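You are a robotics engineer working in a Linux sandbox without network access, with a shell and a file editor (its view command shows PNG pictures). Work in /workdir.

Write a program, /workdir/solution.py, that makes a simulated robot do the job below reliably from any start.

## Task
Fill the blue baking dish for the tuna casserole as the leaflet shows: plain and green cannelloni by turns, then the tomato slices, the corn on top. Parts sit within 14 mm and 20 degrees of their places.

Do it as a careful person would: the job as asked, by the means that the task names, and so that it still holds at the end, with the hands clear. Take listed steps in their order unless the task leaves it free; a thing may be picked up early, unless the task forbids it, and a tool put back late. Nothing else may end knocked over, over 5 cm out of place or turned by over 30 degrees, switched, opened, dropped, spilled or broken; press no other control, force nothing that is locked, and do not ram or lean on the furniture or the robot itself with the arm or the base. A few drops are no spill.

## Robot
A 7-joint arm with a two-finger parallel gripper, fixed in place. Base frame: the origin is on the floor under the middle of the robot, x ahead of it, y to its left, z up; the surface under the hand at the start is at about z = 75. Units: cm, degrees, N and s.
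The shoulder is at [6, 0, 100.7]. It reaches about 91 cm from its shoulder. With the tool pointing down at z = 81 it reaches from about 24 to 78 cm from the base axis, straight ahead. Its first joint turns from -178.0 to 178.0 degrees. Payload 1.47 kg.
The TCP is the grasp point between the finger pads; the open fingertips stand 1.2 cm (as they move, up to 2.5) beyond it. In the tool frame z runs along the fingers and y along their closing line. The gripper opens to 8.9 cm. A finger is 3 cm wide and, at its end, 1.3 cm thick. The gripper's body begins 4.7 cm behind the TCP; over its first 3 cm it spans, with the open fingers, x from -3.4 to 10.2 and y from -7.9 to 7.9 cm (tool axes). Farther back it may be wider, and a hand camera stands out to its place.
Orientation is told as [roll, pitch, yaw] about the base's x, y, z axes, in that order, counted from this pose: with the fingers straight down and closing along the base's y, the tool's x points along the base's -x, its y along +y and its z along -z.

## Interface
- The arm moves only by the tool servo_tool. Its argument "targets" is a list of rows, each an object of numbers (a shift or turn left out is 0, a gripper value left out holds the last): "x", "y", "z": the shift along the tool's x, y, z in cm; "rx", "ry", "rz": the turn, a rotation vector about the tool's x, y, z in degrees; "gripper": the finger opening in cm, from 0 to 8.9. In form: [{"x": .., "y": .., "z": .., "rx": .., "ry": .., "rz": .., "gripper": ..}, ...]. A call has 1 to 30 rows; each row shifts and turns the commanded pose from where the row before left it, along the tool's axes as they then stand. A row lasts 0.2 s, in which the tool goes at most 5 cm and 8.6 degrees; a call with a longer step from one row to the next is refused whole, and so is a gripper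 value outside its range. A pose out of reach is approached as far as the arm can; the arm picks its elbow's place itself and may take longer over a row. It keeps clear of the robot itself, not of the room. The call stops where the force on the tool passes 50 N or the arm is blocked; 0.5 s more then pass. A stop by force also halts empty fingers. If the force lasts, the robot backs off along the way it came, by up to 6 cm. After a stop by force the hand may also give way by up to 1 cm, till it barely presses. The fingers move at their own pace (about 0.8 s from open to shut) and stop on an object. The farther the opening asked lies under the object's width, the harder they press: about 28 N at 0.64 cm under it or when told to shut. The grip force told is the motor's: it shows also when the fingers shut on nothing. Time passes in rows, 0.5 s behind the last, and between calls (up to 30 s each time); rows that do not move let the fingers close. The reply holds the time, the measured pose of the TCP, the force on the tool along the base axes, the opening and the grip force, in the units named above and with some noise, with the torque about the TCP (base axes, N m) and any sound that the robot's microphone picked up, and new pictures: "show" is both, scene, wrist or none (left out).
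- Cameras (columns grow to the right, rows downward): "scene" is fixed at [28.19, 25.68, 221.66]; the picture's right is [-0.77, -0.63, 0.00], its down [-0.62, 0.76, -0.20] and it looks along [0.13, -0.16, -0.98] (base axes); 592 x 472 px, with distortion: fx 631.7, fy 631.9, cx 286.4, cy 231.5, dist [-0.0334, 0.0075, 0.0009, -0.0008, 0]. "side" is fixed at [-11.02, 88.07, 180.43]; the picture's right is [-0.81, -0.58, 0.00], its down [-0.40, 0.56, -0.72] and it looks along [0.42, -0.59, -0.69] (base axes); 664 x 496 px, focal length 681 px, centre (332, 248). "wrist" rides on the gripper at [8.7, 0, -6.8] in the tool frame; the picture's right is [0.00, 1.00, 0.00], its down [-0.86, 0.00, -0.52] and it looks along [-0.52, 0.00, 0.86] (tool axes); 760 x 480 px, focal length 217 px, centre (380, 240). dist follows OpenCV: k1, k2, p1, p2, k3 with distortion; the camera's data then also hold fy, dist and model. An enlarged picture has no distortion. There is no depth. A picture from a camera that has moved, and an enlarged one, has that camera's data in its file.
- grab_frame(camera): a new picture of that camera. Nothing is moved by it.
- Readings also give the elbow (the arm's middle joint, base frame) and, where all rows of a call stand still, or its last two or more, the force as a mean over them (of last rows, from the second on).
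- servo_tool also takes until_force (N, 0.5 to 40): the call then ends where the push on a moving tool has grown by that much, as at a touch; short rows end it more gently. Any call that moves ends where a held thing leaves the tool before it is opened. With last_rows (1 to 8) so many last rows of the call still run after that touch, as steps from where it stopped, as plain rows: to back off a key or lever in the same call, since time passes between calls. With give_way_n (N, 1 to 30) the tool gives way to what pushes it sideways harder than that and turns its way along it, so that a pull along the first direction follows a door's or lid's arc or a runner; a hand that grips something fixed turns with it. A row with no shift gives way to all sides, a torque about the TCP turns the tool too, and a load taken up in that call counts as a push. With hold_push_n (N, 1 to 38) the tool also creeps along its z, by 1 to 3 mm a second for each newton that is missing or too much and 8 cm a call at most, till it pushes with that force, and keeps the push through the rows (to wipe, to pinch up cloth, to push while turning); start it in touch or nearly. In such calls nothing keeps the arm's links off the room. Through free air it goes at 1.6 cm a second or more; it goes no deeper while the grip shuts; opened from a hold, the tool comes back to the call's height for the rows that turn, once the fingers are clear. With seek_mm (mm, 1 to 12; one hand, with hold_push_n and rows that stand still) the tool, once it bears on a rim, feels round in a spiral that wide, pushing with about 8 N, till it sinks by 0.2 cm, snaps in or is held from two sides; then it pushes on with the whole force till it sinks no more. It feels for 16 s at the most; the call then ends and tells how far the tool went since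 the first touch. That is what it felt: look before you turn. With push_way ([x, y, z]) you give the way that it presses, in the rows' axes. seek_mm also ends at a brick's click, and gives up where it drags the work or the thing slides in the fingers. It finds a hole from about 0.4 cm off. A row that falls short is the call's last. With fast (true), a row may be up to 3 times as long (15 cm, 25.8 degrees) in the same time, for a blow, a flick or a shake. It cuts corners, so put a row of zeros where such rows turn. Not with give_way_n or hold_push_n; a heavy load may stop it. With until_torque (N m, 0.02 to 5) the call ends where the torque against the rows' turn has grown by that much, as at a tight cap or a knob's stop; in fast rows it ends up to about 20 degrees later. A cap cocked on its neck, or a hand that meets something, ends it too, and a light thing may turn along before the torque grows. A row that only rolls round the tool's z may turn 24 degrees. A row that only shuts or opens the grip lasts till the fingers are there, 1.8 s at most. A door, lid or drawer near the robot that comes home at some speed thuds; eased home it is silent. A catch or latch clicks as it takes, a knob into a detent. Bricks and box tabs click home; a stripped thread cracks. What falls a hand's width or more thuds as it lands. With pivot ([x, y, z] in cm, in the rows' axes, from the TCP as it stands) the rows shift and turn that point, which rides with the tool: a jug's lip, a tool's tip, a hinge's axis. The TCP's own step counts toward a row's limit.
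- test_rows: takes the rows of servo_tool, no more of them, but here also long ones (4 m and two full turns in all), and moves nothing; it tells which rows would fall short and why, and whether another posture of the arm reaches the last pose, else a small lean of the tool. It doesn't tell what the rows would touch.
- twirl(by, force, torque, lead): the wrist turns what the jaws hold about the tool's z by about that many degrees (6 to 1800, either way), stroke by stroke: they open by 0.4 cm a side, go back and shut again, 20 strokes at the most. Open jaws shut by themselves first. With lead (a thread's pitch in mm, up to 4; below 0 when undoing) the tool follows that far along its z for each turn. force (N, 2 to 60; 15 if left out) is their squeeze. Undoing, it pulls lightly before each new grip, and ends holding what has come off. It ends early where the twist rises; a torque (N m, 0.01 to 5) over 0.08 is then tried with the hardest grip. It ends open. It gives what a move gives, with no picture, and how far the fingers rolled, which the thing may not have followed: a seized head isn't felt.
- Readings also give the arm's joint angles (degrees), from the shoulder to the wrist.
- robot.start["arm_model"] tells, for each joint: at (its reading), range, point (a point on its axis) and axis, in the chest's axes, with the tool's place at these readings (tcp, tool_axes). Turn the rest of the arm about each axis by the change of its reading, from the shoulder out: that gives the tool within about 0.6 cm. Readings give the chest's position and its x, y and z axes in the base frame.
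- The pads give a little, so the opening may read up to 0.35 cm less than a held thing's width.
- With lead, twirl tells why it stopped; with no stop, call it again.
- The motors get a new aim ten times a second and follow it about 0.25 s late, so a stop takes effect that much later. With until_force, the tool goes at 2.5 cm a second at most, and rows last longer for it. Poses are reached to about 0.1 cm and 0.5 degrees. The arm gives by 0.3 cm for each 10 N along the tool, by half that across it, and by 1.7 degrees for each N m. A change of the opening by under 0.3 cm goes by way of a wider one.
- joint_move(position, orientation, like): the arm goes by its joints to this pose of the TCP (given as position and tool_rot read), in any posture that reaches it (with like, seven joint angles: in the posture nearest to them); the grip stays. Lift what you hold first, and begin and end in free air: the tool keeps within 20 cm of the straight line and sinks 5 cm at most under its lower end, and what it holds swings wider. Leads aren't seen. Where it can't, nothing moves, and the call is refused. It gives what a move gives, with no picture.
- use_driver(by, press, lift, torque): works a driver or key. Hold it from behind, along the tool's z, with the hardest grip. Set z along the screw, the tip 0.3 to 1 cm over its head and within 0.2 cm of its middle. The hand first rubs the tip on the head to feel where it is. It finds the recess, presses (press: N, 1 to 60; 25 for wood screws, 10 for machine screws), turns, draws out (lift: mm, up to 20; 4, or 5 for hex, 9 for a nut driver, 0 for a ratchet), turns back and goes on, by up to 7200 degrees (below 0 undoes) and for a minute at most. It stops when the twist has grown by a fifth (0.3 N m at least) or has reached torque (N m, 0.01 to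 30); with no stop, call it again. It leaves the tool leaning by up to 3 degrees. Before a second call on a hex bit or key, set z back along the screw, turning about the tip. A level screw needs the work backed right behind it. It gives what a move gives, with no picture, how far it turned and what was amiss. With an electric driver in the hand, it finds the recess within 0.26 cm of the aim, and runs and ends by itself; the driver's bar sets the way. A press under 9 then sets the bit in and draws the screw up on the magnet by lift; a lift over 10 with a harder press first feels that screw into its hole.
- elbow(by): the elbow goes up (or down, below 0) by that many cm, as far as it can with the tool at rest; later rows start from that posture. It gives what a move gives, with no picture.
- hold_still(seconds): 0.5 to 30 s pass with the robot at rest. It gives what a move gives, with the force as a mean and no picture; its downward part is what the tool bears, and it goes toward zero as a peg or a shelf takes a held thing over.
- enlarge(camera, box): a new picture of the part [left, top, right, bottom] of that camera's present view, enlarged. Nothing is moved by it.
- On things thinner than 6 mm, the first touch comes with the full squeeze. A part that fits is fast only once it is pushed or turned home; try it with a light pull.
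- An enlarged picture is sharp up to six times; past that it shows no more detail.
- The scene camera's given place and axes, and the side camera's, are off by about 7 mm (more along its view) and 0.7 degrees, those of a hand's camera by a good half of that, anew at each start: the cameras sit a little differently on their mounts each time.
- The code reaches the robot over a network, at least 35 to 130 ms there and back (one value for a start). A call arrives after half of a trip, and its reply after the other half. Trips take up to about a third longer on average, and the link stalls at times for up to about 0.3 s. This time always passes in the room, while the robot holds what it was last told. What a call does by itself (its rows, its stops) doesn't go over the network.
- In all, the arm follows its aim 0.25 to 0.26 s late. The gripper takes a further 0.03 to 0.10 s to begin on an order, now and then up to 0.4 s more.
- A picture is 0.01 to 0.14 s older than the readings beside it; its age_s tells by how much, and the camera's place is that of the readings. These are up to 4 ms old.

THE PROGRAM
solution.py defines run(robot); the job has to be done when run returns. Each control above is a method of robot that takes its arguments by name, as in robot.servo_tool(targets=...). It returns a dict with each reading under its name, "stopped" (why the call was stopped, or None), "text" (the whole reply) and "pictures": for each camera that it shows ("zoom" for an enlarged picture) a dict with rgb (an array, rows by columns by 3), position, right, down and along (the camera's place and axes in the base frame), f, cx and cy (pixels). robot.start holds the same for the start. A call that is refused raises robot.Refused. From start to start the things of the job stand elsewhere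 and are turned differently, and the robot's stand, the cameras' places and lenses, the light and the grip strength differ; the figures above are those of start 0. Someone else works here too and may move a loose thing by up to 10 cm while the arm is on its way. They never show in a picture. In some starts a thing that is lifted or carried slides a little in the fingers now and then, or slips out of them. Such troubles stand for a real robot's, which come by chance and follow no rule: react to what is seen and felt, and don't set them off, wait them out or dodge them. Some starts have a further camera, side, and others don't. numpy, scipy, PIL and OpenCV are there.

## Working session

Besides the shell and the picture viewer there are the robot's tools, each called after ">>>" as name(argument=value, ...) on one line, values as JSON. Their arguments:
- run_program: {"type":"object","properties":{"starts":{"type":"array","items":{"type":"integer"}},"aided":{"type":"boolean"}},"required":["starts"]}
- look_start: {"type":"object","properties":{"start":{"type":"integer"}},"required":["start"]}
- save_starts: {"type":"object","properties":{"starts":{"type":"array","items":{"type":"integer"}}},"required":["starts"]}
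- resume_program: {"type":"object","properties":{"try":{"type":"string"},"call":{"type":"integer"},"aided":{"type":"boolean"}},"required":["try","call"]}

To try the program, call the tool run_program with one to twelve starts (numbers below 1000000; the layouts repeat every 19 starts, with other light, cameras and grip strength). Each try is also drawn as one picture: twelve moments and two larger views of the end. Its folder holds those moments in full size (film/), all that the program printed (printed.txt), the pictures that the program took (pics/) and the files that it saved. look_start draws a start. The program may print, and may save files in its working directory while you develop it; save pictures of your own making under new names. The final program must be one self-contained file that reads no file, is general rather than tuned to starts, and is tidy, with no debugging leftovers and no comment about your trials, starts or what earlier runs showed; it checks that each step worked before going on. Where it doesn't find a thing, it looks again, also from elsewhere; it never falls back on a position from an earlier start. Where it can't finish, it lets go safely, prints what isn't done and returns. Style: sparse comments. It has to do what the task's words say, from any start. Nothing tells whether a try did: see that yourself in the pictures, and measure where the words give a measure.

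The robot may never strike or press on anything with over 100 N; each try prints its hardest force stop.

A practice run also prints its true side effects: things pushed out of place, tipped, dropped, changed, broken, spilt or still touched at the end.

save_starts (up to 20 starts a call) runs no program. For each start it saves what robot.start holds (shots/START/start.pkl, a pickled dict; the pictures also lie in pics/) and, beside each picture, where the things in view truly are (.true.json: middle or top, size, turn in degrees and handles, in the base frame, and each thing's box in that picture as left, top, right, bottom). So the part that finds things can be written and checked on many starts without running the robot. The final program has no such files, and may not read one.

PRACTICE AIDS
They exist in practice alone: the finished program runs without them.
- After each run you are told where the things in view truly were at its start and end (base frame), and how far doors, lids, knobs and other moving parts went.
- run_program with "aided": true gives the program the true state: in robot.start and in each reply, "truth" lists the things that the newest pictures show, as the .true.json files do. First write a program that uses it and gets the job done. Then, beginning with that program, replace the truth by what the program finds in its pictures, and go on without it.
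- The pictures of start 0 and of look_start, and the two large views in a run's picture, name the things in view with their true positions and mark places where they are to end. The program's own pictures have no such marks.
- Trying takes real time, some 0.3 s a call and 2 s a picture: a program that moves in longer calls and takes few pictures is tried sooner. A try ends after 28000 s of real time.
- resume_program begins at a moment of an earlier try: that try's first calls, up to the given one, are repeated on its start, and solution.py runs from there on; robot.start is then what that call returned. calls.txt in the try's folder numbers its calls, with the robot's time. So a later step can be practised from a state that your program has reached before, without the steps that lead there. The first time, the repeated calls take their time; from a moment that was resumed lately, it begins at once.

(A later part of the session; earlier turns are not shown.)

```bash
cd /workdir; cat src/b_motion.py src/c_plans.py
```

```text
# ---------------------------------------------------------------- clearance and reach

def extrude(across, along):
    return (np.hypot(np.maximum(across, 0), np.maximum(along, 0))
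            + np.minimum(np.maximum(across, along), 0))


def distance_to(thing, points):
    p = thing.local(points)
    if thing.kind == "dish":
        outside = box_distance(p[..., :2], DISH_OUTER, 1.5)
        wall = extrude(abs(outside + DISH_WALL / 2) - DISH_WALL / 2, p[..., 2] - DISH_RIM)
        return np.minimum(wall, box_distance(abs(p) - (13.0, 0, 5.2), (1.0, 3.3, 1.0)))
    if thing.kind == "leaflet":
        lean = np.radians(LEAFLET_LEAN)
        half = np.array([LEAFLET_WIDTH, LEAFLET_DEPTH, LEAFLET_HEIGHT * np.cos(lean)]) / 2
        block = box_distance(p - half * (0, 1, 1), half)
        return np.maximum(block, p[..., 2] * np.sin(lean) - p[..., 1] * np.cos(lean)) - 1.5
    half = SIZE[thing.kind] / 2
    if thing.kind in TUBES:
        return extrude(box_distance(p[..., 1:], (1.55, 1.2), 0.9), abs(p[..., 0]) - half[0])
    return extrude(np.hypot(p[..., 0], p[..., 1]) - half[0], abs(p[..., 2]) - half[2])


@functools.cache
def hand_balls(opening):
    """The hand's surface as balls in the tool frame: x, y, z and radius."""
    tip, pad = tip_reach(opening), opening / 2
    finger = [(x, out, back) for x in np.linspace(-1.5, 1.5, 5)
              for out in (0.0, 0.75) for back in (0.0, 1.3, 2.6, 3.9)]
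    finger += [(x, 1.3 + 0.07 * back, back) for x in (-1, 0, 1) for back in (0.8, 1.7, 2.6, 3.5)]
    finger += [(x, out, back) for x in (-1.6, 0, 1.6)
               for out, back in ((1.6, 4.3), (2.4, 5.05), (3.2, 5.8), (4.0, 6.4), (4.7, 7.0))]
    balls = [(x, side * (pad + out), tip - back, 0.0) for side in (-1, 1) for x, out, back in finger]
    balls += [(x, y, -4.7, 0.0) for x in (-3.5, 0, 3.5) for y in np.linspace(-5.1, 5.1, 7)]
    balls += [(8.5, 0, -7.0, 2.3), (5.5, 0, -7.2, 2.5), (6.5, 0, -11.0, 3.0)]
    balls += [(0, 0, z, 5.5) for z in (-10.5, -14.5, -18.5, -22.5, -26.5)]
    return np.array(balls)


def wrist_of(tool):
    return tool.world((0, 0, -24.7))


def clearance(tools, opening, things, held=None):
    """Least distance between the things and the hand, forearm and load at these tool poses."""
    balls = hand_balls(round(opening, 1))
    if held:
        load = held.world(corners(held.kind)[::4])
        balls = np.vstack([balls, np.c_[load, np.zeros(len(load))]])
    shares = np.array([[0.12], [0.24], [0.36]])
    points = np.array([np.vstack([tool.world(balls[:, :3]),
                                  wrist_of(tool) * (1 - shares) + (SHOULDER + UP * 12) * shares])
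                       for tool in tools])
    radii = np.r_[balls[:, 3], 6.5, 6.5, 6.5]
    return min((float((distance_to(thing, points) - radii).min()) for thing in things), default=99.0)


def reach_margin(tool):
    """How much farther the arm could stretch or fold, or less than 0 where it can't get there."""
    span, z = wrist_of(tool) - SHOULDER, tool.axes[:, 2]
    along = span @ z
    across = np.linalg.norm(span - along * z)
    return min(64.6 - np.hypot(across - 7.6, along), np.hypot(*span[:2]) - 21.0,
               (145.0 - abs(posture(tool)[3])) / 5)


# ---------------------------------------------------------------- moving

def tool_axes(facing, lean=(0.0, 0.0)):
    """Fingers down with the camera's side towards `facing`, then slanted along `lean`."""
    return turn([lean[1], -lean[0], 0]) @ turn(UP * facing) @ FINGERS_DOWN


def posture(tool):
    """Radius, azimuth, height, the wrist's twist from camera-outward, and the lean (x, y)."""
    lean = heading(bearing(tool.axes[:, 2]))[:2] * tool.tilt
    facing = bearing(turn([-lean[1], lean[0], 0]) @ tool.axes[:, 0])
    around = azimuth(tool.at)
    return np.r_[flat_distance(tool.at, SHOULDER), around, tool.at[2], wrap(facing - around), lean]


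def stance(radius, around, z, twist=0.0, *lean):
    at = at_height(SHOULDER + radius * heading(around), z)
    return Pose(at, tool_axes(around + twist, lean or (0.0, 0.0)))


def steps(postures, stride=4.5):
    """Tool poses, a row apart, through these postures."""
    poses = []
    for a, b in itertools.pairwise(postures):
        d = b - a
        length = np.linalg.norm([d[0], max(a[0], b[0]) * np.radians(d[1]), d[2]])
        count = int(max(length / stride, np.linalg.norm([d[1] + d[3], d[4], d[5]]) / 7.0)) + 1
        poses += [stance(*(a + d * (i + 1) / count)) for i in range(count)]
    return poses


def angle_between(a, b):
    return np.degrees(np.arccos(np.clip((np.trace(a.axes.T @ b.axes) - 1) / 2, -1, 1)))


def cheapest(options, penalty):
    """The (cost, option) with the least cost plus penalty; penalties are never negative."""
    best = (np.inf, None)
    for cost, option in sorted(options, key=lambda entry: entry[0]):
        if cost >= best[0]:
            break
        cost += penalty(option)
        if cost < best[0]:
            best = (cost, option)
    return best


def route(start, goal, opening, things, held):
    """The rows of the shortest low way that keeps clear of the things."""
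    a, b = posture(start), posture(goal)
    wanted = min(1.5, *(clearance([end], opening, things, held) - 0.15 for end in (start, goal)))
    options = [(0.0, [a, b])]
    for inward, sideways, up in itertools.product((0, 5, 10, 16, 24), (0, -8, 8, -16, 16), (0, 3, 7, 25)):
        shift = np.array([-inward, sideways, up, 0, 0, 0])
        for early, late in ((0.3, 0.7), (0.0, 0.7), (0.3, 1.0), (0.0, 1.0)):
            cost = 1 + inward + abs(sideways) + 2 * up + late - early
            options.append((cost, [a, a + early * (b - a) + shift, a + late * (b - a) + shift, b]))

    def penalty(postures):
        poses = steps(postures, 3.0)
        stretch = min(0.0, reach_margin(start)) - min(reach_margin(pose) for pose in poses)
        return 100 * max(0.0, wanted - clearance(poses, opening, things, held)) + 20 * max(0.0, stretch)

    return steps(cheapest(options, penalty)[1])


class Arm:
    def __init__(self, robot):
        self.robot = robot
        self.read(robot.start)

    def read(self, reply):
        self.reply, self.opening = reply, reply["opening"]
        rotation = Rotation.from_euler("xyz", reply["tool_rot"], degrees=True).as_matrix()
        self.tool = Pose(np.array(reply["position"], float), rotation @ REPORTED_ZERO)

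    def unwind(self, goal):
        """Go to the goal in the posture that leaves the wrist free to turn both ways."""
        angles = Rotation.from_matrix(goal.axes @ REPORTED_ZERO).as_euler("xyz", degrees=True)
        self.read(self.robot.joint_move(position=goal.at.tolist(), orientation=angles.tolist(),
                                        like=[float(azimuth(goal.at)), -20, 0, 110, 0, 110, 0]))

    def follow(self, poses, opening=None, **options):
        """Returns whether the tool went all the way."""
        rows = []
        for a, b in itertools.pairwise([self.tool, *poses]):
            step = a.relative(b)
            values = np.r_[step.at, Rotation.from_matrix(step.axes).as_rotvec(degrees=True)]
            rows.append(dict(zip(("x", "y", "z", "rx", "ry", "rz"), values.tolist())))
        if opening is not None:
            rows[0]["gripper"] = float(np.clip(opening, 0.0, 8.9))
        for first in range(0, len(rows), 30):
            self.read(self.robot.servo_tool(targets=rows[first:first + 30], **options))
            if self.reply["stopped"]:
                return False
        return True

    def go(self, goal, stride=4.5, opening=None, **options):
        return self.follow(steps([posture(self.tool), posture(goal)], stride), opening, **options)

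    def feel(self, goal):
        """Move gently until something is touched. Returns how far short of the goal it ended."""
        way = goal.at - self.tool.at
        count = int(np.linalg.norm(way) / 0.3) + 1
        a, b = posture(self.tool), posture(goal)
        self.follow([stance(*(a + (b - a) * (i + 1) / count)) for i in range(count)], until_force=3.0)
        return float((goal.at - self.tool.at) @ way / (np.linalg.norm(way) + 1e-6))

    def grip(self, opening):
        self.follow([self.tool, self.tool], opening)


# ---------------------------------------------------------------- planning

def gripped_width(kind):
    return 3.1 if kind in TUBES else float(SIZE[kind][0]) + 0.05


def level_axes(part):
    """The part's axes without the roll and slight tilt that pictures can't tell."""
    if part.tilt < 4:
        return turn(UP * part.yaw)
    if part.kind not in TUBES:
        return part.axes
    x = part.axes[:, 0]
    y = heading(part.yaw + 90)
    return np.column_stack([x, y, np.cross(x, y)])


def board_tops(views, points):
    """Height of the table, or of a cutting board on it, under each point."""
    tops = np.full(len(points), TABLE)
    for view, (colour, thickness) in itertools.product(views, BOARDS.items()):
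        pixels = view.project(at_height(points, TABLE + thickness))
        board = sample(view.maps[colour], pixels) * (1 - sample(view.hand, pixels, 1.0))
        tops[board > 0.5] = TABLE + thickness
    return tops


def grasp_options(part):
    """Ways to hold the part, as (cost, (tool pose, opening on the way in))."""
    width, axes = gripped_width(part.kind), level_axes(part)
    if part.kind in TUBES:
        choices = itertools.product((0, 180), (0, -10, 10, -20, 20, -30, 30),
                                    (0, -7, 7, -14, 14, -19, 19, -24, 24), (0, -1.5, 1.5, -3, 3))
    else:
        choices = itertools.product(range(0, 360, 15), (0, -10, 10, -20, 20, -30, 30, 38, 45, 50), [0], [0])
    for spin, pitch, roll, shift in choices:
        sine, cosine = np.sin(np.radians(pitch)), np.cos(np.radians(pitch))
        if part.kind in TUBES:
            aside, depth = 0.0, 0.5 - 0.6 * abs(sine)
        else:
            # A slanted pad takes a slice near its low corner, which stays above the table.
            aside = np.clip(-3 * sine, -1.0, 1.0)
            depth = (SIZE[part.kind][2] / 2 - 0.2 - (1.5 - abs(aside)) * abs(sine)) / cosine
        hand = axes @ turn(UP * spin) @ FINGERS_DOWN @ turn([0, pitch, 0]) @ turn([roll, 0, 0])
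        tool = Pose(part.at + shift * axes[:, 0] - hand @ (aside, 0, tip_reach(width) - depth), hand)
        cost = 0.03 * abs(pitch) + 0.05 * abs(roll) + 0.3 * abs(shift)
        for slack, extra in ((1.8, 0.0), (1.1, 0.6)):
            yield cost + extra, (tool, round(width + slack, 1))


def plan_grasp(part, things, views, present, failed):
    """The (cost, (tool pose, opening)) of the safest grasp, turning little from `present`."""
    near = [thing for thing in things if distance_to(thing, part.at) < 16 or thing.kind == "leaflet"]
    twist = posture(present)[3]

    def penalty(option):
        tool, opening = option
        if min(reach_margin(tool), reach_margin(tool.moved(UP * -10))) < 0:
            return np.inf
        room = clearance([tool.moved(UP * -back) for back in (0, 1.2, 2.5, 4.5, 7, 10)], opening, near)
        if room < -0.3:
            return np.inf
        tips = np.array([(x, side * (opening / 2 + out), tip_reach(opening))
                         for x in (-1.5, 0, 1.5) for side in (-1, 1) for out in (0.0, 0.5, 1.0)])
        tips = tool.world(tips)
        floor = min(part.at[2] - SIZE[part.kind][2] / 2, TABLE + 1.0)
        tops = board_tops(views, tips)
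        tops[(tops > TABLE) & (tops < floor + 0.4) & (part.tilt < 4)] = floor
        sunk = max(0.0, float((tops - tips[:, 2]).max()))
        repeats = sum(flat_distance(tool.at, old.at) < 2.5 and abs(tool.axes[:, 1] @ old.axes[:, 1]) > 0.9
                      for old in failed)
        own = posture(tool)[3]
        return (6 * max(0.0, 0.8 - room) ** 2 + 0.1 * max(0.0, 3.0 - room) + 4 * sunk + 2 * repeats
                + 0.5 * max(0.0, 1.2 - reach_margin(tool)) + (own / 120) ** 4 + 0.003 * abs(own - twist))

    return cheapest(grasp_options(part), penalty)


def as_gripped(tool, part):
    """The part in the tool frame once the pads have centred and squared it."""
    held = tool.relative(Pose(part.at, level_axes(part), part.kind))
    up = held.axes[:, 2]
    x = np.cross((0, 1, 0), up)
    x /= np.linalg.norm(x)
    return Pose(held.at * (1, 0, 1), np.column_stack([x, np.cross(up, x), up]), part.kind)


def plan_release(aim, held, things, present):
    """The (cost, (tool pose, fall)) that lets the held part go low and close to its aim."""
    tube = held.kind in TUBES
    if tube:
        spins, swings = (0, 180), itertools.product((0, -4, 4, -7, 7, -10, 10), (0, -7, 7))
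        shifts, falls = [(0, y) for y in np.arange(-0.75, 0.8, 0.15)], np.arange(0, 2.5, 0.2)
        girth = RINGS[held.kind][0] * (0, 1, 1)
        girth = np.vstack([girth[::4] + (x, 0, 0) for x in (-3.5, 3.5)])
    else:
        spins, swings = range(0, 360, 15), [(0, 0), (-5, 0), (5, 0), (0, -8), (0, 8)]
        shifts, falls = list(itertools.product((-0.5, -0.25, 0, 0.25, 0.5), repeat=2)), (0, 0.3, 0.6)
        girth = RINGS[held.kind][0][::2] * (1, 1, 0)
    opening, twist = gripped_width(held.kind) + RELEASE_GAP, posture(present)[3]
    near = [thing for thing in things if distance_to(thing, aim.at) < 12 or thing.kind == "leaflet"]
    walls = [thing for thing in near if thing.kind not in SIZE]
    parts = [thing for thing in near if thing.kind in SIZE]
    beside = [part for part in parts if part.at[2] > aim.at[2] - 0.7]

    places = []
    for x, y in shifts:
        place = aim.moved(np.array([x, y, 0]))
        gap = min((distance_to(part, at_height(place.world(girth), part.at[2])).min() for part in beside),
                  default=1.0)
        places.append((2 * np.hypot(x, y) + 4 * (x * x + y * y) + 12 * max(0.0, 0.2 - gap), place))

    options = []
    for (roll, pitch), spin in itertools.product(swings, spins):
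        hand = aim.axes @ turn(UP * spin) @ held.axes.T @ turn([roll, pitch, 0])
        offset = hand @ held.at
        tool = Pose(aim.at - offset, hand)
        if reach_margin(tool) < 1.0:
            continue
        own = posture(tool)[3]
        cost = (0.01 * (roll ** 2 + pitch ** 2) + 0.02 * tool.tilt
                + (own / 120) ** 4 + 0.002 * abs(own - twist))
        options += [(cost + extra + fall * (0.5 if tube else 3), (place.at - offset, hand, fall))
                    for extra, place in places for fall in falls]

    def penalty(option):
        at, hand, fall = option
        tools = [Pose(at + UP * (fall + rise), hand) for rise in (0, 1.5, 3.5, 6)]
        return (8 * max(0.0, 0.1 - clearance(tools, opening, walls))
                + 8 * max(0.0, (-0.1 if tube else 0.05) - clearance(tools[:1], opening, parts))
                + (0.0 if tube else max(0.0, 0.5 - clearance(tools[:1], opening, beside))))

    cost, option = cheapest(options, penalty)
    if option is None:
        return cost, None
    at, hand, fall = option
    return cost, (Pose(at + UP * fall, hand), fall)
```

```bash
cd /workdir; cat src/d_job.py src/z_dev.py; cat build.sh dev/sub.py dev/lg.sh dev/lk.py
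```

```text
# ---------------------------------------------------------------- the job

class Setback(Exception):
    """A step didn't work and has to be tried afresh."""


def layers():
    """The leaflet's places in the dish's frame, whose x points right as seen from the front."""
    grid = [(x, y) for y in (2.8, -2.8) for x in (-7.0, 7.0, 0.0)]
    return {"cannelloni": [lying((3.5 * i - 8.75, 0, 1.8), 90, TUBES[i % 2]) for i in range(6)],
            "tomato slices": [lying((x, y, 3.5), 0, "tomato") for x, y in grid],
            "corn": [lying((x, y, 4.9), 0, "corn") for x, y in grid]}


def sits_at(part, place, tolerance):
    twist = abs(wrap(part.yaw - place.yaw, 180)) if part.kind in TUBES else 0.0
    return (part.kind == place.kind and flat_distance(part.at, place.at) < tolerance
            and abs(part.at[2] - place.at[2]) < 0.8 * tolerance
            and np.hypot(twist, part.tilt) < 14 * tolerance)


class Cook:
    def __init__(self, robot):
        self.arm = Arm(robot)
        self.mount, self.wood = np.zeros(6), None
        self.dish = self.leaflet = None
        self.parts = []
        self.wanted = list(SIZE)
        self.places = []
        self.held = self.taken_from = None
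        self.cleared = []
        self.failed_grasps = []

    # Moving and looking

    def things(self, but=None):
        return [thing for thing in (self.dish, self.leaflet, *self.parts) if thing and thing is not but]

    def in_dish(self, part):
        return box_distance(self.dish.local(part.at)[:2], DISH_OUTER) < -0.3

    def check(self, arrived=True):
        if self.held and self.arm.opening < gripped_width(self.held.kind) - 1.0:
            lost, self.held = self.arm.tool.carrying(self.held), None
            if not self.in_dish(lost):
                self.parts.append(lying(at_height(lost.at, TABLE + 1.5), lost.yaw, lost.kind))
            raise Setback(f"the {lost.kind} part slipped out")
        if not arrived:
            raise Setback(self.arm.reply["stopped"])

    def travel(self, goal, opening=None, **options):
        widest = max(self.arm.opening, opening or 0.0)
        self.check(self.arm.follow(route(self.arm.tool, goal, widest, self.things(), self.held), opening))
        self.check(self.arm.go(goal, **options))
        if np.linalg.norm(self.arm.tool.at - goal.at) > 1.0 or angle_between(self.arm.tool, goal) > 4:
            raise Setback("the arm fell short")

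    def look(self, goal, opening=None):
        self.travel(goal, opening, show="wrist")
        view = View(self.arm.reply["pictures"]["wrist"], self.arm.tool, self.arm.opening, self.mount, self.wood)
        self.wood = view.wood
        return view

    def look_out(self, around, radius=47.0, lean=25.0):
        return self.look(stance(radius, around, SURVEY_HEIGHT, 0.0, *heading(around)[:2] * lean))

    def rise(self, height):
        """Draw back along the fingers till the TCP is at this height."""
        tool = self.arm.tool
        if tool.at[2] < height:
            back = min(10.0, (height - tool.at[2]) / abs(tool.axes[2, 2]))
            self.check(self.arm.go(tool.moved(UP * -back), stride=2.5))

    # Finding things

    def get_ready(self):
        tool = self.arm.tool
        self.arm.follow([Pose(tool.at + UP * rise, tool.axes)
                         for rise in np.arange(1.0, SURVEY_HEIGHT + 4 - tool.at[2], 2.0)] or [tool])
        self.arm.unwind(stance(45.0, 20.0, SURVEY_HEIGHT + 3, 0.0, *heading(20.0)[:2] * 25))
        self.dish = self.search_dish(20.0)
        views = [self.look_out(azimuth(self.dish.at) + side) for side in (35, 0, -35)]
        self.leaflet = find_leaflet(views, self.dish)[0]
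        self.calibrate_camera()
        for view in views:
            view.remount(self.mount)
        self.leaflet = find_leaflet(views, self.dish)[0]
        if self.dish.axes[:, 0] @ self.leaflet.axes[:, 0] < 0:
            self.dish = lying(self.dish.at, self.dish.yaw + 180, "dish")
        for view in views:
            self.take_stock(view, self.dish.at, 65.0, forget=False)

    def search_dish(self, around):
        for side, radius in ((0, 47), (40, 47), (-40, 47), (0, 36), (70, 42), (-70, 42)):
            dish = find_dish(self.look_out(around + side, radius), SHOULDER, 85.0, self.load())
            if dish:
                return dish
        raise Setback("the dish can't be found")

    def calibrate_camera(self):
        for _ in range(4):
            around, views = azimuth(self.dish.at), []
            for twist, z in ((-75, 92.0), (0, 97.0), (75, 92.0)):
                at = at_height(self.dish.at - 3 * heading(around + twist), z)
                views.append(self.look(Pose(at, tool_axes(around + twist))))
            dish = find_dish(views[1], self.dish.at, 28.0)
            if dish:
                mount, dish, share = calibrate(dish, views, self.mount)
                if share > 0.82:
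                    self.mount, self.dish = mount, dish
                    return
            self.dish = self.search_dish(around)
        raise Setback("the camera can't be set up on the dish")

    def load(self):
        return [self.arm.tool.carrying(self.held)] if self.held else []

    def track_dish(self, view):
        """Find the dish anew; its contents go with it. Returns how far it has moved."""
        old = self.dish
        dish = find_dish(view, old.at, 28.0, [self.leaflet, *self.load()], [old])
        found_nearby = dish is not None
        dish = dish or self.search_dish(azimuth(old.at))
        dish = lying(dish.at, old.yaw + wrap(dish.yaw - old.yaw, 180), "dish")
        self.parts = [dish.carrying(old.relative(part)) if self.in_dish(part) else part for part in self.parts]
        self.dish = dish
        return flat_distance(dish.at, old.at) + abs(wrap(dish.yaw - old.yaw)) / 6 if found_nearby else np.inf

    def covers(self, inside):
        return [replace(self.dish, kind="rim")] if inside else [self.dish, self.leaflet]

    def take_stock(self, view, middle, radius, inside=False, forget=True):
        """Bring the list of parts up to date, in the dish or outside it; returns those seen."""
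        kinds = {place.kind for place in self.places} if inside else self.wanted
        covers, found = self.covers(inside), []
        for kind in sorted(kinds):
            base = self.places[0].at[2] - SIZE[kind][2] / 2 if inside else 0.5
            found += [part for part in find_parts(view, kind, middle, radius, TABLE + base, covers)
                      if self.in_dish(part) == inside and flat_distance(part.at, SHOULDER) < 92]
        hidden = view.hidden(covers)

        def outdated(old):
            if any(part.kind == old.kind and flat_distance(part.at, old.at) < 2.5 for part in found):
                return True
            return (forget and old.kind in kinds and self.in_dish(old) == inside
                    and flat_distance(old.at, middle) < radius - 5 and view.in_sight(old, hidden) > 0.85)

        self.parts = [part for part in self.parts if not outdated(part)] + found
        return found

    def layer(self):
        kinds = {place.kind for place in self.places}
        return [part for part in self.parts if part.kind in kinds and self.in_dish(part)]

    def look_into_dish(self, along=0.0, height=89.5):
        for _ in range(4):
            options = []
            for facing in (self.dish.yaw + 90, self.dish.yaw - 90):
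                at = at_height(self.dish.world((along, 0, 0)) - 4.5 * heading(facing), height)
                tool = Pose(at, tool_axes(facing))
                twist = posture(tool)[3]
                options.append((2 * abs(twist) + abs(twist - posture(self.arm.tool)[3]), tool))
            view = self.look(min(options, key=lambda option: option[0])[1])
            if self.track_dish(view) < 2.5:
                return view
        raise Setback("the dish doesn't stay in sight")

    def inspect(self):
        """See what lies in the present layer, from several sides where something is missing."""
        count = len(self.layer())
        for along, height in ((0.0, 89.5), (6.0, 92.0), (-6.0, 92.0)):
            view = self.look_into_dish(along, height)
            self.take_stock(view, self.dish.at, 17.0, inside=True, forget=along == 0)
            if len(self.layer()) >= count:
                return

    def choose(self, kind):
        """The loose part of this kind that is easiest to take; looks round if none is known."""
        around = azimuth(self.dish.at)
        lookouts = [(0, 47, 25), (-35, 47, 25), (35, 47, 25), (-25, 33, 0), (25, 33, 0),
                    (-25, 62, 20), (25, 62, 20), (-60, 45, 10), (60, 45, 10), None]
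        for lookout in lookouts:
            loose = [part for part in self.parts if part.kind == kind and not self.in_dish(part)]
            cost, part = cheapest(
                [(0.05 * flat_distance(part.at, self.dish.at), part) for part in loose],
                lambda part: plan_grasp(part, self.things(part), [], self.arm.tool, self.failed_grasps)[0])
            if part:
                return part
            if lookout:
                self.take_stock(self.look_out(around + lookout[0], *lookout[1:]), self.dish.at, 65.0)
        raise Setback(f"no {kind} part is found within reach")

    # Picking and placing

    def sight(self, part, view):
        """The part, or its nearest like, as this close view shows it."""
        inside = self.in_dish(part)
        seen = [other for other in self.take_stock(view, part.at, 17.0, inside) if other.kind == part.kind]
        nearest = min(seen, key=lambda other: flat_distance(other.at, part.at), default=None)
        if nearest and flat_distance(nearest.at, part.at) < 2.5:
            return nearest
        self.parts = self.parts_but(part)
        fitted, share = fit_part(part, [view], self.covers(inside))
        if share > 0.6:
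            self.parts.append(fitted)
            return fitted
        if nearest and not inside:
            return nearest
        raise Setback(f"the {part.kind} part isn't where it was")

    def parts_but(self, part):
        return [other for other in self.parts if other is not part]

    def approach(self, part):
        """Close in on the part till two views agree on it. Returns it and the grasp."""
        views = []
        for _ in range(6):
            grasp = plan_grasp(part, self.things(part), views, self.arm.tool, self.failed_grasps)[1]
            if grasp is None:
                raise Setback(f"there's no room to grasp the {part.kind} part")
            tool, opening = grasp
            if len(views) == 2:
                return part, tool, opening
            self.failed_grasps.append(tool)
            view = self.look(tool.moved(UP * (-4.5 if views else -10.0)), opening)
            self.failed_grasps.pop()
            seen = self.sight(part, view)
            views = [*views, view] if flat_distance(seen.at, part.at) < 1.2 else [view]
            part = seen
            if len(views) == 2:
                both, share = fit_part(part, views, self.covers(self.in_dish(part)))
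                if share > 0.5:
                    part.at, part.axes = both.at, both.axes
        raise Setback(f"the {part.kind} part doesn't keep still")

    def pick(self, part):
        part, tool, opening = self.approach(part)
        width = gripped_width(part.kind)
        self.failed_grasps.append(tool)
        self.travel(tool.moved(UP * -3.5), opening)
        # The fingertips swing forward as they close. For thin parts the table is felt for first.
        swing = tip_reach(width) - tip_reach(opening)
        beyond = 0.0 if part.kind in TUBES else swing + 0.65
        short = self.arm.feel(tool.moved(UP * beyond))
        if short > (0.6 if part.kind in TUBES else 1.0):
            raise Setback(f"a finger is held up beside the {part.kind} part")
        if beyond or self.arm.reply["stopped"]:
            back = max(swing + 0.15, beyond - short - 0.15 if part.tilt >= 4 else 0.0)
            self.arm.go(self.arm.tool.moved(UP * -back))
        self.arm.grip(width - 1.5)
        if not width - 0.9 < self.arm.opening < width + 0.5:
            self.arm.grip(opening)
            raise Setback(f"the fingers missed the {part.kind} part")
        self.parts = self.parts_but(part)
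        self.held, self.taken_from = as_gripped(self.arm.tool, part), self.arm.tool
        self.rise(CARRY_HEIGHT + 2.0)
        self.failed_grasps.pop()
        if part.tilt < 4 and tool.tilt < 4 and not self.in_dish(part):
            self.cleared.append(lying(part.at, part.yaw, part.kind))

    def held_askew(self):
        """Whether the hand had to lean so much for the part that it is better gripped anew."""
        up = self.held.axes[:, 2]
        return abs(up[1]) > np.sin(np.radians(8)) or abs(up[0]) > np.sin(np.radians(22))

    def park(self):
        """Set the part down where another has lain. Returns whether there was such a place."""
        tube = self.held.kind in TUBES
        options = []
        for spot in self.cleared:
            if (spot.kind in TUBES or not tube) and all(distance_to(thing, spot.at) > 3.0 for thing in self.things()):
                aim = replace(spot.moved(UP * (SIZE[self.held.kind][2] - SIZE[spot.kind][2]) / 2), kind=self.held.kind)
                cost, release = plan_release(aim, self.held, self.things(), self.arm.tool)
                if release and reach_margin(Pose(aim.at, tool_axes(azimuth(aim.at)))) > 4:
                    options.append((cost + 0.03 * flat_distance(aim.at, self.arm.tool.at), aim, release[0]))
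        if not options:
            return False
        _, aim, tool = min(options, key=lambda option: option[0])
        self.travel(Pose(tool.at + UP * 6, tool.axes))
        short = self.arm.feel(Pose(tool.at - UP * 0.6, tool.axes))
        self.check()
        if short > 1.8:
            self.cleared = [spot for spot in self.cleared if flat_distance(spot.at, aim.at) > 1]
            self.lift_off()
            raise Setback("the spot on the table isn't free")
        self.let_go()
        self.parts.append(aim)
        self.rise(CARRY_HEIGHT + 2.0)
        return True

    def aim_for(self, place):
        """Where to let go: drawn a little off the walls, and corn towards its tomato slice."""
        aim = self.dish.carrying(replace(place, at=place.at * (0.96 if place.kind in TUBES else 0.975, 1.03, 1)))
        for part in self.parts:
            if place.kind == "corn" and part.kind == "tomato" and flat_distance(part.at, aim.at) < 1.5:
                aim = self.dish.carrying(place)
                aim.at = at_height((aim.at + part.at) / 2, aim.at[2])
        return aim

    def hover(self, place):
        """Carry the part over its place and see how it hangs. Returns the aim and the release."""
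        looked = False
        for _ in range(6):
            aim = self.aim_for(place)
            release = plan_release(aim, self.held, self.things(), self.arm.tool)[1]
            if release is None:
                raise Setback("the place is out of reach")
            tool, fall = release
            above = Pose(tool.at + UP * (CARRY_HEIGHT - aim.at[2] - fall), tool.axes)
            if looked and flat_distance(above.at, self.arm.tool.at) < 2.0 and angle_between(above, self.arm.tool) < 25:
                self.travel(above)
                return aim, tool, fall
            view = self.look(above)
            held, share = fit_held(self.load()[0], view)
            if share > 0.4:
                self.held = view.tool.relative(held)
            looked = self.track_dish(view) < 2.5
        raise Setback("the hand can't be lined up with the place")

    def put(self, place, insist):
        aim, tool, fall = self.hover(place)
        beyond = 0.0 if fall else 0.5
        short = self.arm.feel(Pose(tool.at - UP * beyond, tool.axes)) - beyond
        self.check()
        if short > (1.6 if insist else 0.7):
            self.lift_off()
            raise Setback("something is in the way in the dish")
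        self.let_go()
        self.parts.append(aim)
        self.lift_off()

    def let_go(self):
        self.held = None
        self.arm.grip(self.arm.opening + RELEASE_GAP)

    def lift_off(self):
        tool = self.arm.tool
        self.check(self.arm.go(Pose(at_height(tool.at, CARRY_HEIGHT + 2.5), tool.axes), stride=2.0))

    def put_back(self):
        self.travel(self.taken_from.moved(UP * -8.0))
        self.arm.feel(self.taken_from.moved(UP * 0.3))
        self.check()
        self.parts += self.load()
        self.let_go()
        self.rise(CARRY_HEIGHT + 2.0)

    def fill(self, places):
        """Lay one layer. Returns the places that are left unfilled."""
        self.places, self.failed_grasps = places, []
        unfilled, corrections, blocks = list(places), [0] * len(places), 0
        for _ in range(4 * len(places) + 6):
            try:
                self.rise(CARRY_HEIGHT)
                if not self.held:
                    self.inspect()
                    strays, unfilled = self.layer(), []
                    for place, count in zip(places, corrections):
                        target, tolerance = self.dish.carrying(place), min(1.15 + 0.1 * count, 1.35)
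                        right = [part for part in strays if sits_at(part, target, tolerance)]
                        if right:
                            strays.remove(right[0])
                        else:
                            unfilled.append(place)
                    if not unfilled:
                        break
                    strays = [part for part in strays if any(place.kind == part.kind for place in unfilled)]
                    if strays:
                        part = max(strays, key=lambda stray: stray.at[2])
                        place = min((place for place in unfilled if place.kind == part.kind),
                                    key=lambda place: flat_distance(self.dish.world(place.at), part.at))
                        corrections[places.index(place)] += 1
                    else:
                        place = unfilled[0]
                        part = self.choose(place.kind)
                    blocks = 0
                    self.pick(part)
                blocks += 1
                if blocks > 3:
                    self.put_back()
                elif not (self.held_askew() and self.park()):
                    self.put(place, insist=blocks == 3)
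            except Setback as setback:
                print(f"Trying again: {setback}.")
        self.wanted = [kind for kind in self.wanted if all(place.kind != kind for place in places)]
        return unfilled

    def withdraw(self):
        if self.held:
            self.put_back()
        self.rise(CARRY_HEIGHT + 2.0)
        self.travel(stance(36.0, azimuth(self.arm.tool.at), 103.0))


def run(robot):
    cook, left = Cook(robot), layers()
    try:
        cook.get_ready()
        for name, places in layers().items():
            left[name] = cook.fill(places)
            if left[name]:
                break
    except (Setback, robot.Refused) as trouble:
        print(f"Giving up: {trouble}.")
    try:
        cook.withdraw()
    except (Setback, robot.Refused) as trouble:
        print(f"The hand couldn't withdraw fully: {trouble}.")
    missing = [f"{name} ({len(places)} places)" for name, places in left.items() if places]
    print("Not done: " + ", ".join(missing) + "." if missing else "The dish is filled.")


# ======== development tail (not part of the final program)
import pickle, time, traceback, builtins
np.set_printoptions(precision=2, suppress=True, linewidth=200)
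_KN = {'plain': 'plain', 'spina': 'green', 'tomat': 'tomato', 'corn ': 'corn', 'blue ': 'dish'}
_LOG, _LOOKS, _ST = [], [], dict(cook=None, calls=0)
def _log(*a):
    c = _ST['cook']; t = c.arm.reply['clock'] if c else 0
    _LOG.append('%5.0f #%d ' % (t, _ST['calls']) + ' '.join(str(x) for x in a))
def print(*a):
    _log('>>', *a); builtins.print(*a)
def _truth(cook, part):
    T = [t for t in cook.arm.reply.get('truth') or [] if _KN.get(t['name'][:5]) == part.kind]
    if not T: return None
    t = min(T, key=lambda t: flat_distance(t['centre'], part.at))
    return t if flat_distance(t['centre'], part.at) < 4 else None
def _err(cook, part):
    t = _truth(cook, part)
    if t is None: return 'n/a'
    c = np.array(t['centre'], float)
    if part.kind == 'dish': c[2] = TABLE
    yaw = wrap(part.yaw - t['yaw'] - (90 if part.kind in TUBES else 0), 180) if part.kind in ('dish', *TUBES) else 0
    return '%s yaw %.0f tilt %.0f/%s' % ((part.at - c) @ cook.arm.tool.axes, yaw, part.tilt, t['tilt'])
def _wrap(cls, name, after):
    f = getattr(cls, name)
    def g(self, *a, **k):
        r = f(self, *a, **k); after(self, r, *a, **k); return r
    setattr(cls, name, g)
def _init(self, r, *a): _ST['cook'] = self
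_wrap(Cook, '__init__', _init)
def _read(self, r, reply):
    _ST['calls'] += 1
    s = reply.get('stopped')
    if s and 'as much as was asked' not in s: _log('STOP', s[:150], self.tool.at, reply['ft_force'], self.opening)
    if 'sound' in reply and reply['sound']: _log('SOUND', reply['sound'])
_wrap(Arm, 'read', _read)
def _look(self, v, *a, **k):
    _LOOKS.append(dict(call=_ST['calls'] - 1, p=v.tool.at, R=v.tool.axes, opening=v.opening, mount=self.mount, truth=self.arm.reply.get('truth'),
        things=[(t.kind, t.at, t.axes) for t in self.things()], held=self.held and (self.held.kind, self.held.at, self.held.axes), wood=self.wood))
_wrap(Cook, 'look', _look)
_wrap(Cook, 'get_ready', lambda s, r: _log('READY mount', s.mount, 'dish', s.dish.at[:2], '%.0f' % s.dish.yaw, 'leaflet', s.leaflet.at[:2], '%.0f' % s.leaflet.yaw, {k: sum(p.kind == k for p in s.parts) for k in SIZE}))
_wrap(Cook, 'approach', lambda s, r, p: _log('PICK', r[0].kind, r[0].at, 'tilt %.0f' % r[0].tilt, 'err', _err(s, r[0]), 'post', posture(r[1])[[0, 3, 4, 5]].round(), r[2], 'J', np.round(s.arm.reply['joint angles']).astype(int), 'E', np.round(s.arm.reply['elbow']).astype(int)))
_wrap(Cook, 'park', lambda s, r: _log('PARK', r))
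_wrap(Arm, 'feel', lambda s, r, g: _log('  feel short %.2f' % r, 'off', g.local(s.tool.at)[:2], 'F', s.reply['ft_force'], 'touch' if s.reply['stopped'] else ''))
_wrap(Arm, 'grip', lambda s, r, o: _log('  grip %.2f -> %.2f' % (o, s.opening), s.reply['grasp_force'], 'F', s.reply['ft_force']))
def _hover(s, r, place):
    aim, tool, fall = r; q = s.dish.relative(tool.carrying(s.held))
    _log('PUT', place.at[:2], 'at', q.at, 'tilt %.0f fall %.1f' % (q.tilt, fall), 'held', s.held.at, 'post', posture(tool)[[0, 3, 4, 5]].round())
_wrap(Cook, 'hover', _hover)
def _track(s, r, v):
    if r > 0.5: _log('  dish moved %.1f' % r)
    if s.held: _log('  over: dish', _err(s, s.dish), '| held', _err(s, s.load()[0]))
_wrap(Cook, 'track_dish', _track)
def _inspect(s, r):
    out = []
    for p in s.layer():
        pl = min((pl for pl in s.places if pl.kind == p.kind), key=lambda pl: flat_distance(s.dish.world(pl.at), p.at))
        t = _truth(s, p); d = [t for t in s.arm.reply.get('truth') or [] if t['name'][:4] == 'blue']
        tr = ''
        if t and d:
            D = lying(at_height(d[0]['centre'], TABLE), s.dish.yaw + wrap(d[0]['yaw'] - s.dish.yaw, 180)); tr = '(%.1f)' % np.linalg.norm(D.local(t['centre']) - pl.at)
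        e = s.dish.local(p.at) - pl.at
        out.append((pl.at[1], pl.at[0], '%s%.1f,%.1f,%.1f/%.0f%s' % (p.kind[0], *e, p.tilt, tr)))
    _log('SEE', *[o[2] for o in sorted(out)])
_wrap(Cook, 'inspect', _inspect)
_fit_held = fit_held
def fit_held(part, view):
    r = _fit_held(part, view); d = part.relative(r[0])
    _log('  held change', d.at, '%.0f' % angle_between(part, r[0]), 'share %.2f' % r[1]); return r
_run = run
def run(robot):
    t0 = time.process_time()
    try: _run(robot)
    except Exception: _log(traceback.format_exc()); builtins.print(traceback.format_exc()[-600:])
    _log('END cpu %.0f' % (time.process_time() - t0))
    open('log.txt', 'w').write('\n'.join(_LOG) + '\n'); pickle.dump(_LOOKS, open('looks.pkl', 'wb'))
#!/bin/bash
cd /workdir; cat src/a_vision.py src/b_motion.py src/c_plans.py src/d_job.py > dev/sol.py
if [ "$1" = final ]; then cp dev/sol.py solution.py; else cat dev/sol.py src/z_dev.py > solution.py; fi
python -c "import ast;ast.parse(open('solution.py').read())" && wc -l solution.py
def sub(p,*pairs):
    p='/workdir/src/'+p; s=open(p).read()
    for a,b in pairs:
        assert s.count(a)==1,(p,a,s.count(a))
        s=s.replace(a,b)
    open(p,'w').write(s)
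def between(p,a,b,new):
    p='/workdir/src/'+p; s=open(p).read(); i=s.index(a); j=s.index(b,i) if b else len(s)
    open(p,'w').write(s[:i]+new+s[j:])
#!/bin/bash
# lg.sh run [from to] : compact log
f=$(ls -d /workdir/runs/*$1 | tail -1)/log.txt
awk -v a=${2:-0} -v b=${3:-99999} '{n=substr($2,2)+0} n>=a && n<=b' $f | sed -E 's/ +/ /g; s/\[ /[/g; s/ \]/]/g; s/; the commanded pose[a-z ,]*//; s/ J \[.*//; s/stopped in row/row/; s/Trying again: //' | cut -c1-${W:-170}
from sol import *
import pickle,json,glob,sys,os
np.set_printoptions(precision=2,suppress=True,linewidth=200)
KN={'plain':'plain','spina':'green','tomat':'tomato','corn ':'corn','blue ':'dish'}
COL={'plain':(255,255,160),'corn':(255,190,0),'green':(0,200,0),'tomato':(255,0,0),'dish':(0,60,255),'white':(190,190,190),'brown':(110,60,30)}
def rundir(r): return glob.glob(f'/workdir/runs/*{r}')[-1] if not os.path.isdir(str(r)) else r
def looks(r):
    L=pickle.load(open(rundir(r)+'/looks.pkl','rb')); F=sorted(glob.glob(rundir(r)+'/pics/*_wrist.png'),key=lambda f:int(os.path.basename(f).split('_')[0]))[1:]
    for l,f in zip(L,F): l['file']=f[:-4]
    return L
def getview(r,L):
    f=L['file']; p=json.load(open(f+'.json')); p['rgb']=cv2.imread(f+'.png')[...,::-1]
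    w=View(p,Pose(L['p'],L['R']),L['opening'],L['mount'],L['wood']); w.things=[Pose(a,x,k) for k,a,x in L['things']]; w.truth=L['truth']; w.call=L['call']
    w.held=L['held'] and Pose(L['held'][1],L['held'][2],L['held'][0]); return w
def at(r,call): return getview(r,[L for L in looks(r) if L['call']<=call][-1])
def classes(w):
    o=sum(w.maps[k][...,None]*np.array(c) for k,c in COL.items()); o=o*(1-.6*w.hand[...,None])+w.hand[...,None]*(60,0,60)
    return np.clip(o,0,255).astype(np.uint8)[...,::-1].copy()
def draw(w,things=(),z=2,cls=False,box=None,edges=False):
    im=cv2.resize(classes(w) if cls else w.rgb.astype(np.uint8)[...,::-1].copy(),None,fx=z,fy=z,interpolation=cv2.INTER_CUBIC)
    P=lambda p: tuple(np.int32(np.round((np.clip(p,-99,9999)+.5)*z-.5)))
    for t in things:
        if t.kind=='leaflet': continue
        for p in outline(w,t)[1]: cv2.circle(im,P(p),1,(255,0,255),-1)
        if edges:
            for p in find_edges(w,t,w.hand,.25)[1]: cv2.circle(im,P(p),1,(255,255,0),-1)
    if box: im=im[box[1]*z:box[3]*z,box[0]*z:box[2]*z].copy()
    cv2.putText(im,str(w.call),(4,20),0,.7,(255,0,255),2)
    return im
def sheet(ims,cols,wd=700,out='/workdir/view/a.png'):
    ims=[cv2.resize(i,(wd,int(wd*ims[0].shape[0]/ims[0].shape[1])),interpolation=cv2.INTER_AREA) for i in ims]
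    while len(ims)%cols: ims.append(ims[0]*0)
    cv2.imwrite(out,np.vstack([np.hstack(ims[i:i+cols]) for i in range(0,len(ims),cols)]))
def truths(w):
    out=[]
    for t in w.truth or []:
        k=KN.get(t['name'][:5])
        if not k: continue
        p=lying(t['centre'],t['yaw']+(90 if k in TUBES else 0),k); p.t=t
        if k=='dish': p.at[2]=75
        out.append(p)
    return out
if __name__=='__main__':
    r=sys.argv[1]; ws=[at(r,int(c)) for c in sys.argv[2:]]
    sheet([draw(w,w.things) for w in ws],min(len(ws),3 if len(ws)>4 else 2),600 if len(ws)>4 else 760)
```

```bash
cd /workdir; cat dev/t1.py; cat dev/st.py; ls runs | tail -30; ls shots | tr '\n' ' '; nproc; free -g
```

```text
from sol import *
import json,glob,pickle,time
np.set_printoptions(precision=2,suppress=True,linewidth=200)
LF=pickle.load(open('/workdir/dev/leaf.pkl','rb'))
KN={'plain':'plain','spina':'green','tomat':'tomato','corn ':'corn','blue ':'dish'}
def scene(s):
    T=[]
    for f in glob.glob(f'/workdir/shots/{s}/**/*.true.json',recursive=True):
        t=json.load(open(f)); T+=t if isinstance(t,list) else t['things']
    U={tuple(t['centre']):t for t in T}; parts=[]
    for t in U.values():
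        k=KN[t['name'][:5]]; p=lying(t['centre'],t['yaw']+(90 if k in TUBES else 0),k)
        if k=='dish': p.at[2]=75; dish=p
        else: parts.append(p)
    P=LF[s]; return dish,lying(at_height((P[2]+P[3])/2,75.2),bearing(P[2]-P[3]),'leaflet'),parts
if __name__=='__main__':
  for s in range(19):
    dish,lf,parts=scene(s); out=[]; t0=time.time(); pres=stance(45,azimuth(dish.at),89)
    for p in parts:
        c,g=plan_grasp(p,[dish,lf]+[q for q in parts if q is not p],[],pres,[])
        if g is None: out.append('%s r%.0f NONE'%(p.kind,flat_distance(p.at,SHOULDER))); continue
        held=as_gripped(g[0],p); pl={'plain':0,'green':5}.get(p.kind); L=layers()
        place=L['cannelloni'][pl] if pl is not None else L['tomato slices' if p.kind=='tomato' else 'corn'][0]
        aim=dish.carrying(replace(place,at=place.at*(.96,1.03,1)))
        c2,r=plan_release(aim,held,[dish,lf],g[0])
        up=g[0].moved(UP*-9); above=Pose(r[0].at+UP*(CARRY_HEIGHT-aim.at[2]-r[1]),r[0].axes)
        rows=route(up,above,4,[dish,lf]+[q for q in parts if q is not p],held); n=len(steps([posture(up),posture(above)]))
        if c>1.5 or g[0].tilt>10 or c2>1.5 or max(x.at[2] for x in rows)>92: out.append('%s r%.0f c%.1f tw%.0f l%.0f | c%.1f tw%.0f l%.0f f%.1f rows %d/%d z%.0f'%(p.kind,flat_distance(p.at,SHOULDER),c,posture(g[0])[3],g[0].tilt,c2,posture(r[0])[3],r[0].tilt,r[1],len(rows),n,max(x.at[2] for x in rows)))
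    print(s,'%.1fs'%(time.time()-t0),*out,sep='\n   ')
import re,glob,sys,numpy as np
np.set_printoptions(precision=2,suppress=True,linewidth=200)
pat=sys.argv[1]; P={};D=[];H=[]
vec=lambda s:[float(x) for x in s.split()]
for f in sorted(glob.glob(f'/workdir/runs/{pat}*/log.txt')):
    for l in open(f):
        m=re.search(r'held change \[(.*?)\] (\d+) share (\S+)',l)
        if m and (np.linalg.norm(vec(m[1]))>.45 or int(m[2])>4 or float(m[3])<.7) and len(sys.argv)>2: print(f.split('/')[-2],re.sub(' +',' ',l.strip()))
        m=re.search(r'PICK (\w+) .*err \[(.*?)\]',l)
        if m: P.setdefault(m[1],[]).append(vec(m[2]))
        m=re.search(r'over: dish \[(.*?)\]',l)
        if m: D.append(vec(m[1]))
        m=re.search(r'\| held \[(.*?)\]',l)
        if m: H.append(vec(m[1]))
        m=re.search(r'inspect dish \[(.*?)\]',l)
        if m: P.setdefault('insp',[]).append(vec(m[1]))
        m=re.search(r'feel .* off \[(.*?)\]',l)
        if m: P.setdefault('feel',[]).append(vec(m[1]))
for k,v in [*P.items(),('dish',D),('held',H)]:
    v=np.array(v)
    if len(v): print(k,len(v),'mean',v.mean(0),'sd',v.std(0),'max',abs(v).max(0))
002_start1
003_start5
004_start2
005_start14
006_start14
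007_start19
007_start20
007_start21
007_start22
007_start23
007_start24
007_start26
007_start28
007_start32
007_start34
007_start36
007_start37
008_start14
009_start38
009_start40
009_start41
009_start46
009_start47
009_start48
009_start51
009_start53
0 1 10 11 12 13 14 15 16 17 18 2 3 4 5 6 7 8 9 2
               total        used        free      shared  buff/cache   available
Mem:               3           0           3           0           0           3
Swap:              0           0           0
```

```bash
cd /workdir; dev/lg.sh 009_start38 0 175
```

```text
 32 #17 READY mount [-0.31 -0.15 0.72 -0.75 -0.41 -0.06] dish [50.82 5.41] -82 leaflet [65.32 5.41] -89 {'plain': 3, 'green': 3, 'tomato': 5, 'corn': 6}
 44 #19 SEE
 49 #23 PICK plain [36.81 27.1 77.39] tilt 0 err [0.31 0.1 -0.19] yaw 1 tilt 0/0 post [41. -42. 0. 0.] 4.9
 55 #26 feel short 0.07 off [0.09 -0.02] F [-0.4, 0.1, 0.0] 
 56 #27 grip 1.60 -> 3.13 28.2 F [0.3, -0.6, -0.2]
 60 #30 held change [0.07 0.04 -0.11] 1 share 0.92
 60 #30 over: dish [0.37 0.16 -0.01] yaw 1 tilt 0/0 | held [0.2 0.05 -0.05] yaw 0 tilt 4/4
 62 #32 PUT [-8.75 0.] at [-8.25 -0. 1.8] tilt 4 fall 0.0 held [-0.19 0.04 2.15] post [46. -8. 0. 4.]
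 68 #33 feel short 0.72 off [0.03 -0.02] F [0.1, -0.1, -0.7] touch
 70 #34 grip 3.54 -> 3.52 0.1 F [0.3, -0.3, 0.4]
 73 #37 SEE p0.6,0.0,0.1/0(0.6)
 78 #41 PICK green [50.41 26.76 77.22] tilt 1 err [0.11 0.04 -0.02] yaw 0 tilt 1/0 post [52. -32. 0. 0.] 4.9
 83 #44 feel short -0.14 off [-0.18 0.11] F [0.0, -0.2, -0.1] 
 85 #45 grip 1.60 -> 3.06 27.8 F [0.7, 0.3, -0.3]
 88 #48 held change [-0.02 0.04 -0.03] 1 share 0.95
 88 #48 over: dish [0.25 0.01 -0.] yaw 0 tilt 0/0 | held [0.12 0.06 -0.02] yaw -0 tilt 1/0
 90 #50 PUT [-5.25 0.] at [-4.89 0. 3.6] tilt 0 fall 1.8 held [0.21 0.04 1.88] post [45. -5. 1. 0.]
 95 #51 feel short 0.16 off [0.04 0.17] F [-0.7, 0.5, -0.9] 
 96 #52 grip 3.51 -> 3.47 0.0 F [-0.6, 1.5, -0.4]
 99 #55 SEE p0.4,-0.0,-0.1/2(0.5) g0.1,0.1,0.0/3(0.3)
 105 #59 PICK plain [43.01 34.7 77.31] tilt 0 err [0.2 0.12 -0.1] yaw 1 tilt 0/0 post [51. -38. 0. 0.] 4.9
 110 #62 feel short -0.05 off [0.02 -0.13] F [0.2, -0.1, 0.7] 
 111 #63 grip 1.60 -> 3.09 28.5 F [0.0, 0.3, 0.8]
 116 #66 held change [-0.08 0.05 -0.04] 1 share 0.92
 116 #66 over: dish [0.18 0.03 0.] yaw 0 tilt 0/0 | held [0.22 0.12 -0.05] yaw 1 tilt 1/0
 118 #68 PUT [-1.75 0.] at [-1.68 -0. 3.6] tilt 0 fall 1.8 held [0.06 0.05 1.94] post [45. -1. 1. -0.]
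 122 #69 feel short 0.19 off [0.07 0.14] F [-0.6, 0.6, -0.8] 
 124 #70 grip 3.54 -> 3.51 0.0 F [0.2, 0.2, -0.5]
 127 #73 SEE p0.3,-0.0,-0.2/4(0.5) g0.2,0.1,0.1/0(0.3) p0.2,-0.0,0.3/1(0.2)
 134 #77 PICK green [52.81 44.02 76.83] tilt 10 err [-0.08 0.09 0.18] yaw 1 tilt 10/9 post [64. 57. 2. -10.] 4.9
 140 #80 feel short -0.05 off [-0.16 -0.17] F [-0.3, 0.0, 0.0] 
 141 #81 grip 1.60 -> 3.10 27.9 F [0.0, -0.7, 0.1]
 147 #84 held change [-0.28 0.06 0.15] 1 share 0.95
 147 #84 over: dish [0.24 0.09 0.] yaw 0 tilt 0/0 | held [0.17 0.11 -0.] yaw -0 tilt 1/3
 149 #86 PUT [1.75 0.] at [1.83 -0. 4.] tilt 0 fall 2.2 held [0.45 0.06 1.78] post [45. 4. -1. -0.]
 153 #87 feel short 0.14 off [-0.01 0.14] F [0.2, -0.2, -0.6] 
 154 #88 grip 3.55 -> 3.49 0.1 F [-0.4, -1.2, -0.7]
 158 #91 SEE p0.4,-0.0,-0.2/3(0.5) g0.2,0.1,0.2/1(0.3) p0.2,-0.0,0.4/2(0.2) g0.2,0.0,0.3/2(0.3)
 164 #95 PICK plain [39.86 42.64 77.28] tilt 0 err [0.15 0.07 -0.08] yaw 1 tilt 0/0 post [54. -47. 0. 0.] 4.9
 169 #98 feel short 0.02 off [0.07 -0.06] F [-0.7, 0.3, -0.1] 
 170 #99 grip 1.60 -> 3.13 27.7 F [0.5, 0.2, -0.3]
 176 #102 held change [-0.09 0.05 -0.02] 0 share 0.92
 176 #102 over: dish [0.22 0.14 0.] yaw 0 tilt 0/0 | held [0.31 0.07 -0.07] yaw -0 tilt 0/1
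 178 #104 PUT [5.25 0.] at [5.34 -0. 3.8] tilt 0 fall 2.0 held [0.02 0.05 1.99] post [46. 8. 0. 0.]
 182 #105 feel short -0.05 off [0.01 -0.12] F [0.4, -0.7, -0.5] 
 183 #106 grip 3.50 -> 3.51 0.1 F [-1.1, -0.7, -0.3]
 187 #109 SEE p0.3,-0.0,-0.2/3(0.5) g0.2,0.1,0.3/1(0.3) p0.3,-0.1,0.4/3(0.2) g0.2,0.0,0.5/3(0.3) p0.0,-0.1,0.1/1(0.1)
 196 #113 PICK green [62.17 34.09 76.46] tilt 3 err [-0.2 0.03 0.24] yaw 0 tilt 3/7 post [66. 108. 0. 0.] 4.9
 202 #116 feel short 0.03 off [-0.12 0.16] F [1.2, -0.4, -0.6] 
 203 #117 grip 1.60 -> 3.10 27.7 F [0.3, -0.1, 0.9]
 213 #120 held change [-0.45 0.07 0.24] 5 share 0.95
 213 #120 over: dish [0.14 0.17 0.] yaw 0 tilt 0/0 | held [0.21 0.06 0.01] yaw 0 tilt 5/6
 216 #122 PUT [8.75 0.] at [8.55 0. 4.] tilt 4 fall 2.2 held [0.58 0.08 1.77] post [46. 12. -4. -5.]
 221 #123 feel short 0.03 off [0.25 0.08] F [-0.8, 2.4, 0.3] touch
 222 #124 grip 3.55 -> 3.47 0.2 F [-1.4, 4.8, -0.5]
 226 #127 SEE p0.3,-0.0,-0.2/3(0.5) g0.2,0.1,0.2/0(0.3) p0.2,-0.0,0.4/2(0.2) g0.2,0.0,0.4/3(0.4) p0.1,-0.0,0.1/1(0.1) g0.1,0.1,0.1/2(0.3)
 229 #129 SEE
 234 #133 PICK tomato [40.81 -16.62 76.3] tilt 1 err [0.11 -0. 0.] yaw 0 tilt 1/0 post [39. 11. 0. 0.] 7.0
 240 #136 feel short 0.43 off [0.07 0.04] F [0.9, -0.2, 0.2] touch
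 242 #138 grip 3.67 -> 5.13 27.6 F [0.7, 0.6, 0.9]
 247 #141 held change [0.03 0.05 0.06] 3 share 1.00
 247 #141 over: dish [0.32 0.16 0.] yaw 1 tilt 0/0 | held [0.08 0.1 -0.09] yaw 0 tilt 3/1
 249 #143 PUT [-7. 2.8] at [-6.82 2.88 3.5] tilt 0 fall 0.0 held [-0.14 0.05 1.9] post [49. 9. 3. 1.]
 254 #144 feel short 0.63 off [-0.14 0.14] F [-0.1, 0.2, 0.6] touch
 255 #145 grip 5.58 -> 5.62 0.1 F [-0.1, 0.0, -0.2]
 258 #148 SEE t0.2,-0.1,-0.1/1(0.3)
 264 #152 PICK tomato [45.56 -24.42 76.24] tilt 1 err [0.06 -0.01 0.06] yaw 0 tilt 1/0 post [46. 2. 0. 0.] 7.0
 270 #155 feel short 0.51 off [-0.13 -0.07] F [-0.7, 0.2, 0.8] touch
 272 #157 grip 3.67 -> 5.13 27.7 F [-1.0, -0.2, -0.4]
 277 #160 held change [-0.16 0.06 0.18] 2 share 1.00
 277 #160 over: dish [0.01 0.15 0.] yaw -0 tilt 0/0 | held [0.15 0.06 -0.11] yaw 0 tilt 2/0
 279 #162 PUT [7. 2.8] at [6.83 2.88 3.5] tilt 0 fall 0.0 held [0.31 0.07 1.85] post [48. 54. 1. 1.]
 284 #163 feel short 0.62 off [0.05 -0.03] F [-0.3, -0.1, 0.3] touch
 285 #164 grip 5.58 -> 5.64 0.1 F [0.3, -0.5, -0.5]
 290 #167 SEE t0.2,-0.0,-0.1/1(0.3) t0.1,-0.1,-0.0/6(0.1)
 295 #171 PICK tomato [33.52 -16.68 76.23] tilt 3 err [0.13 -0.06 0.07] yaw 0 tilt 3/0 post [32. -29. 0. 0.] 7.0
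 301 #174 feel short 0.50 off [-0.01 0.04] F [-0.2, -0.8, 1.2] touch
```

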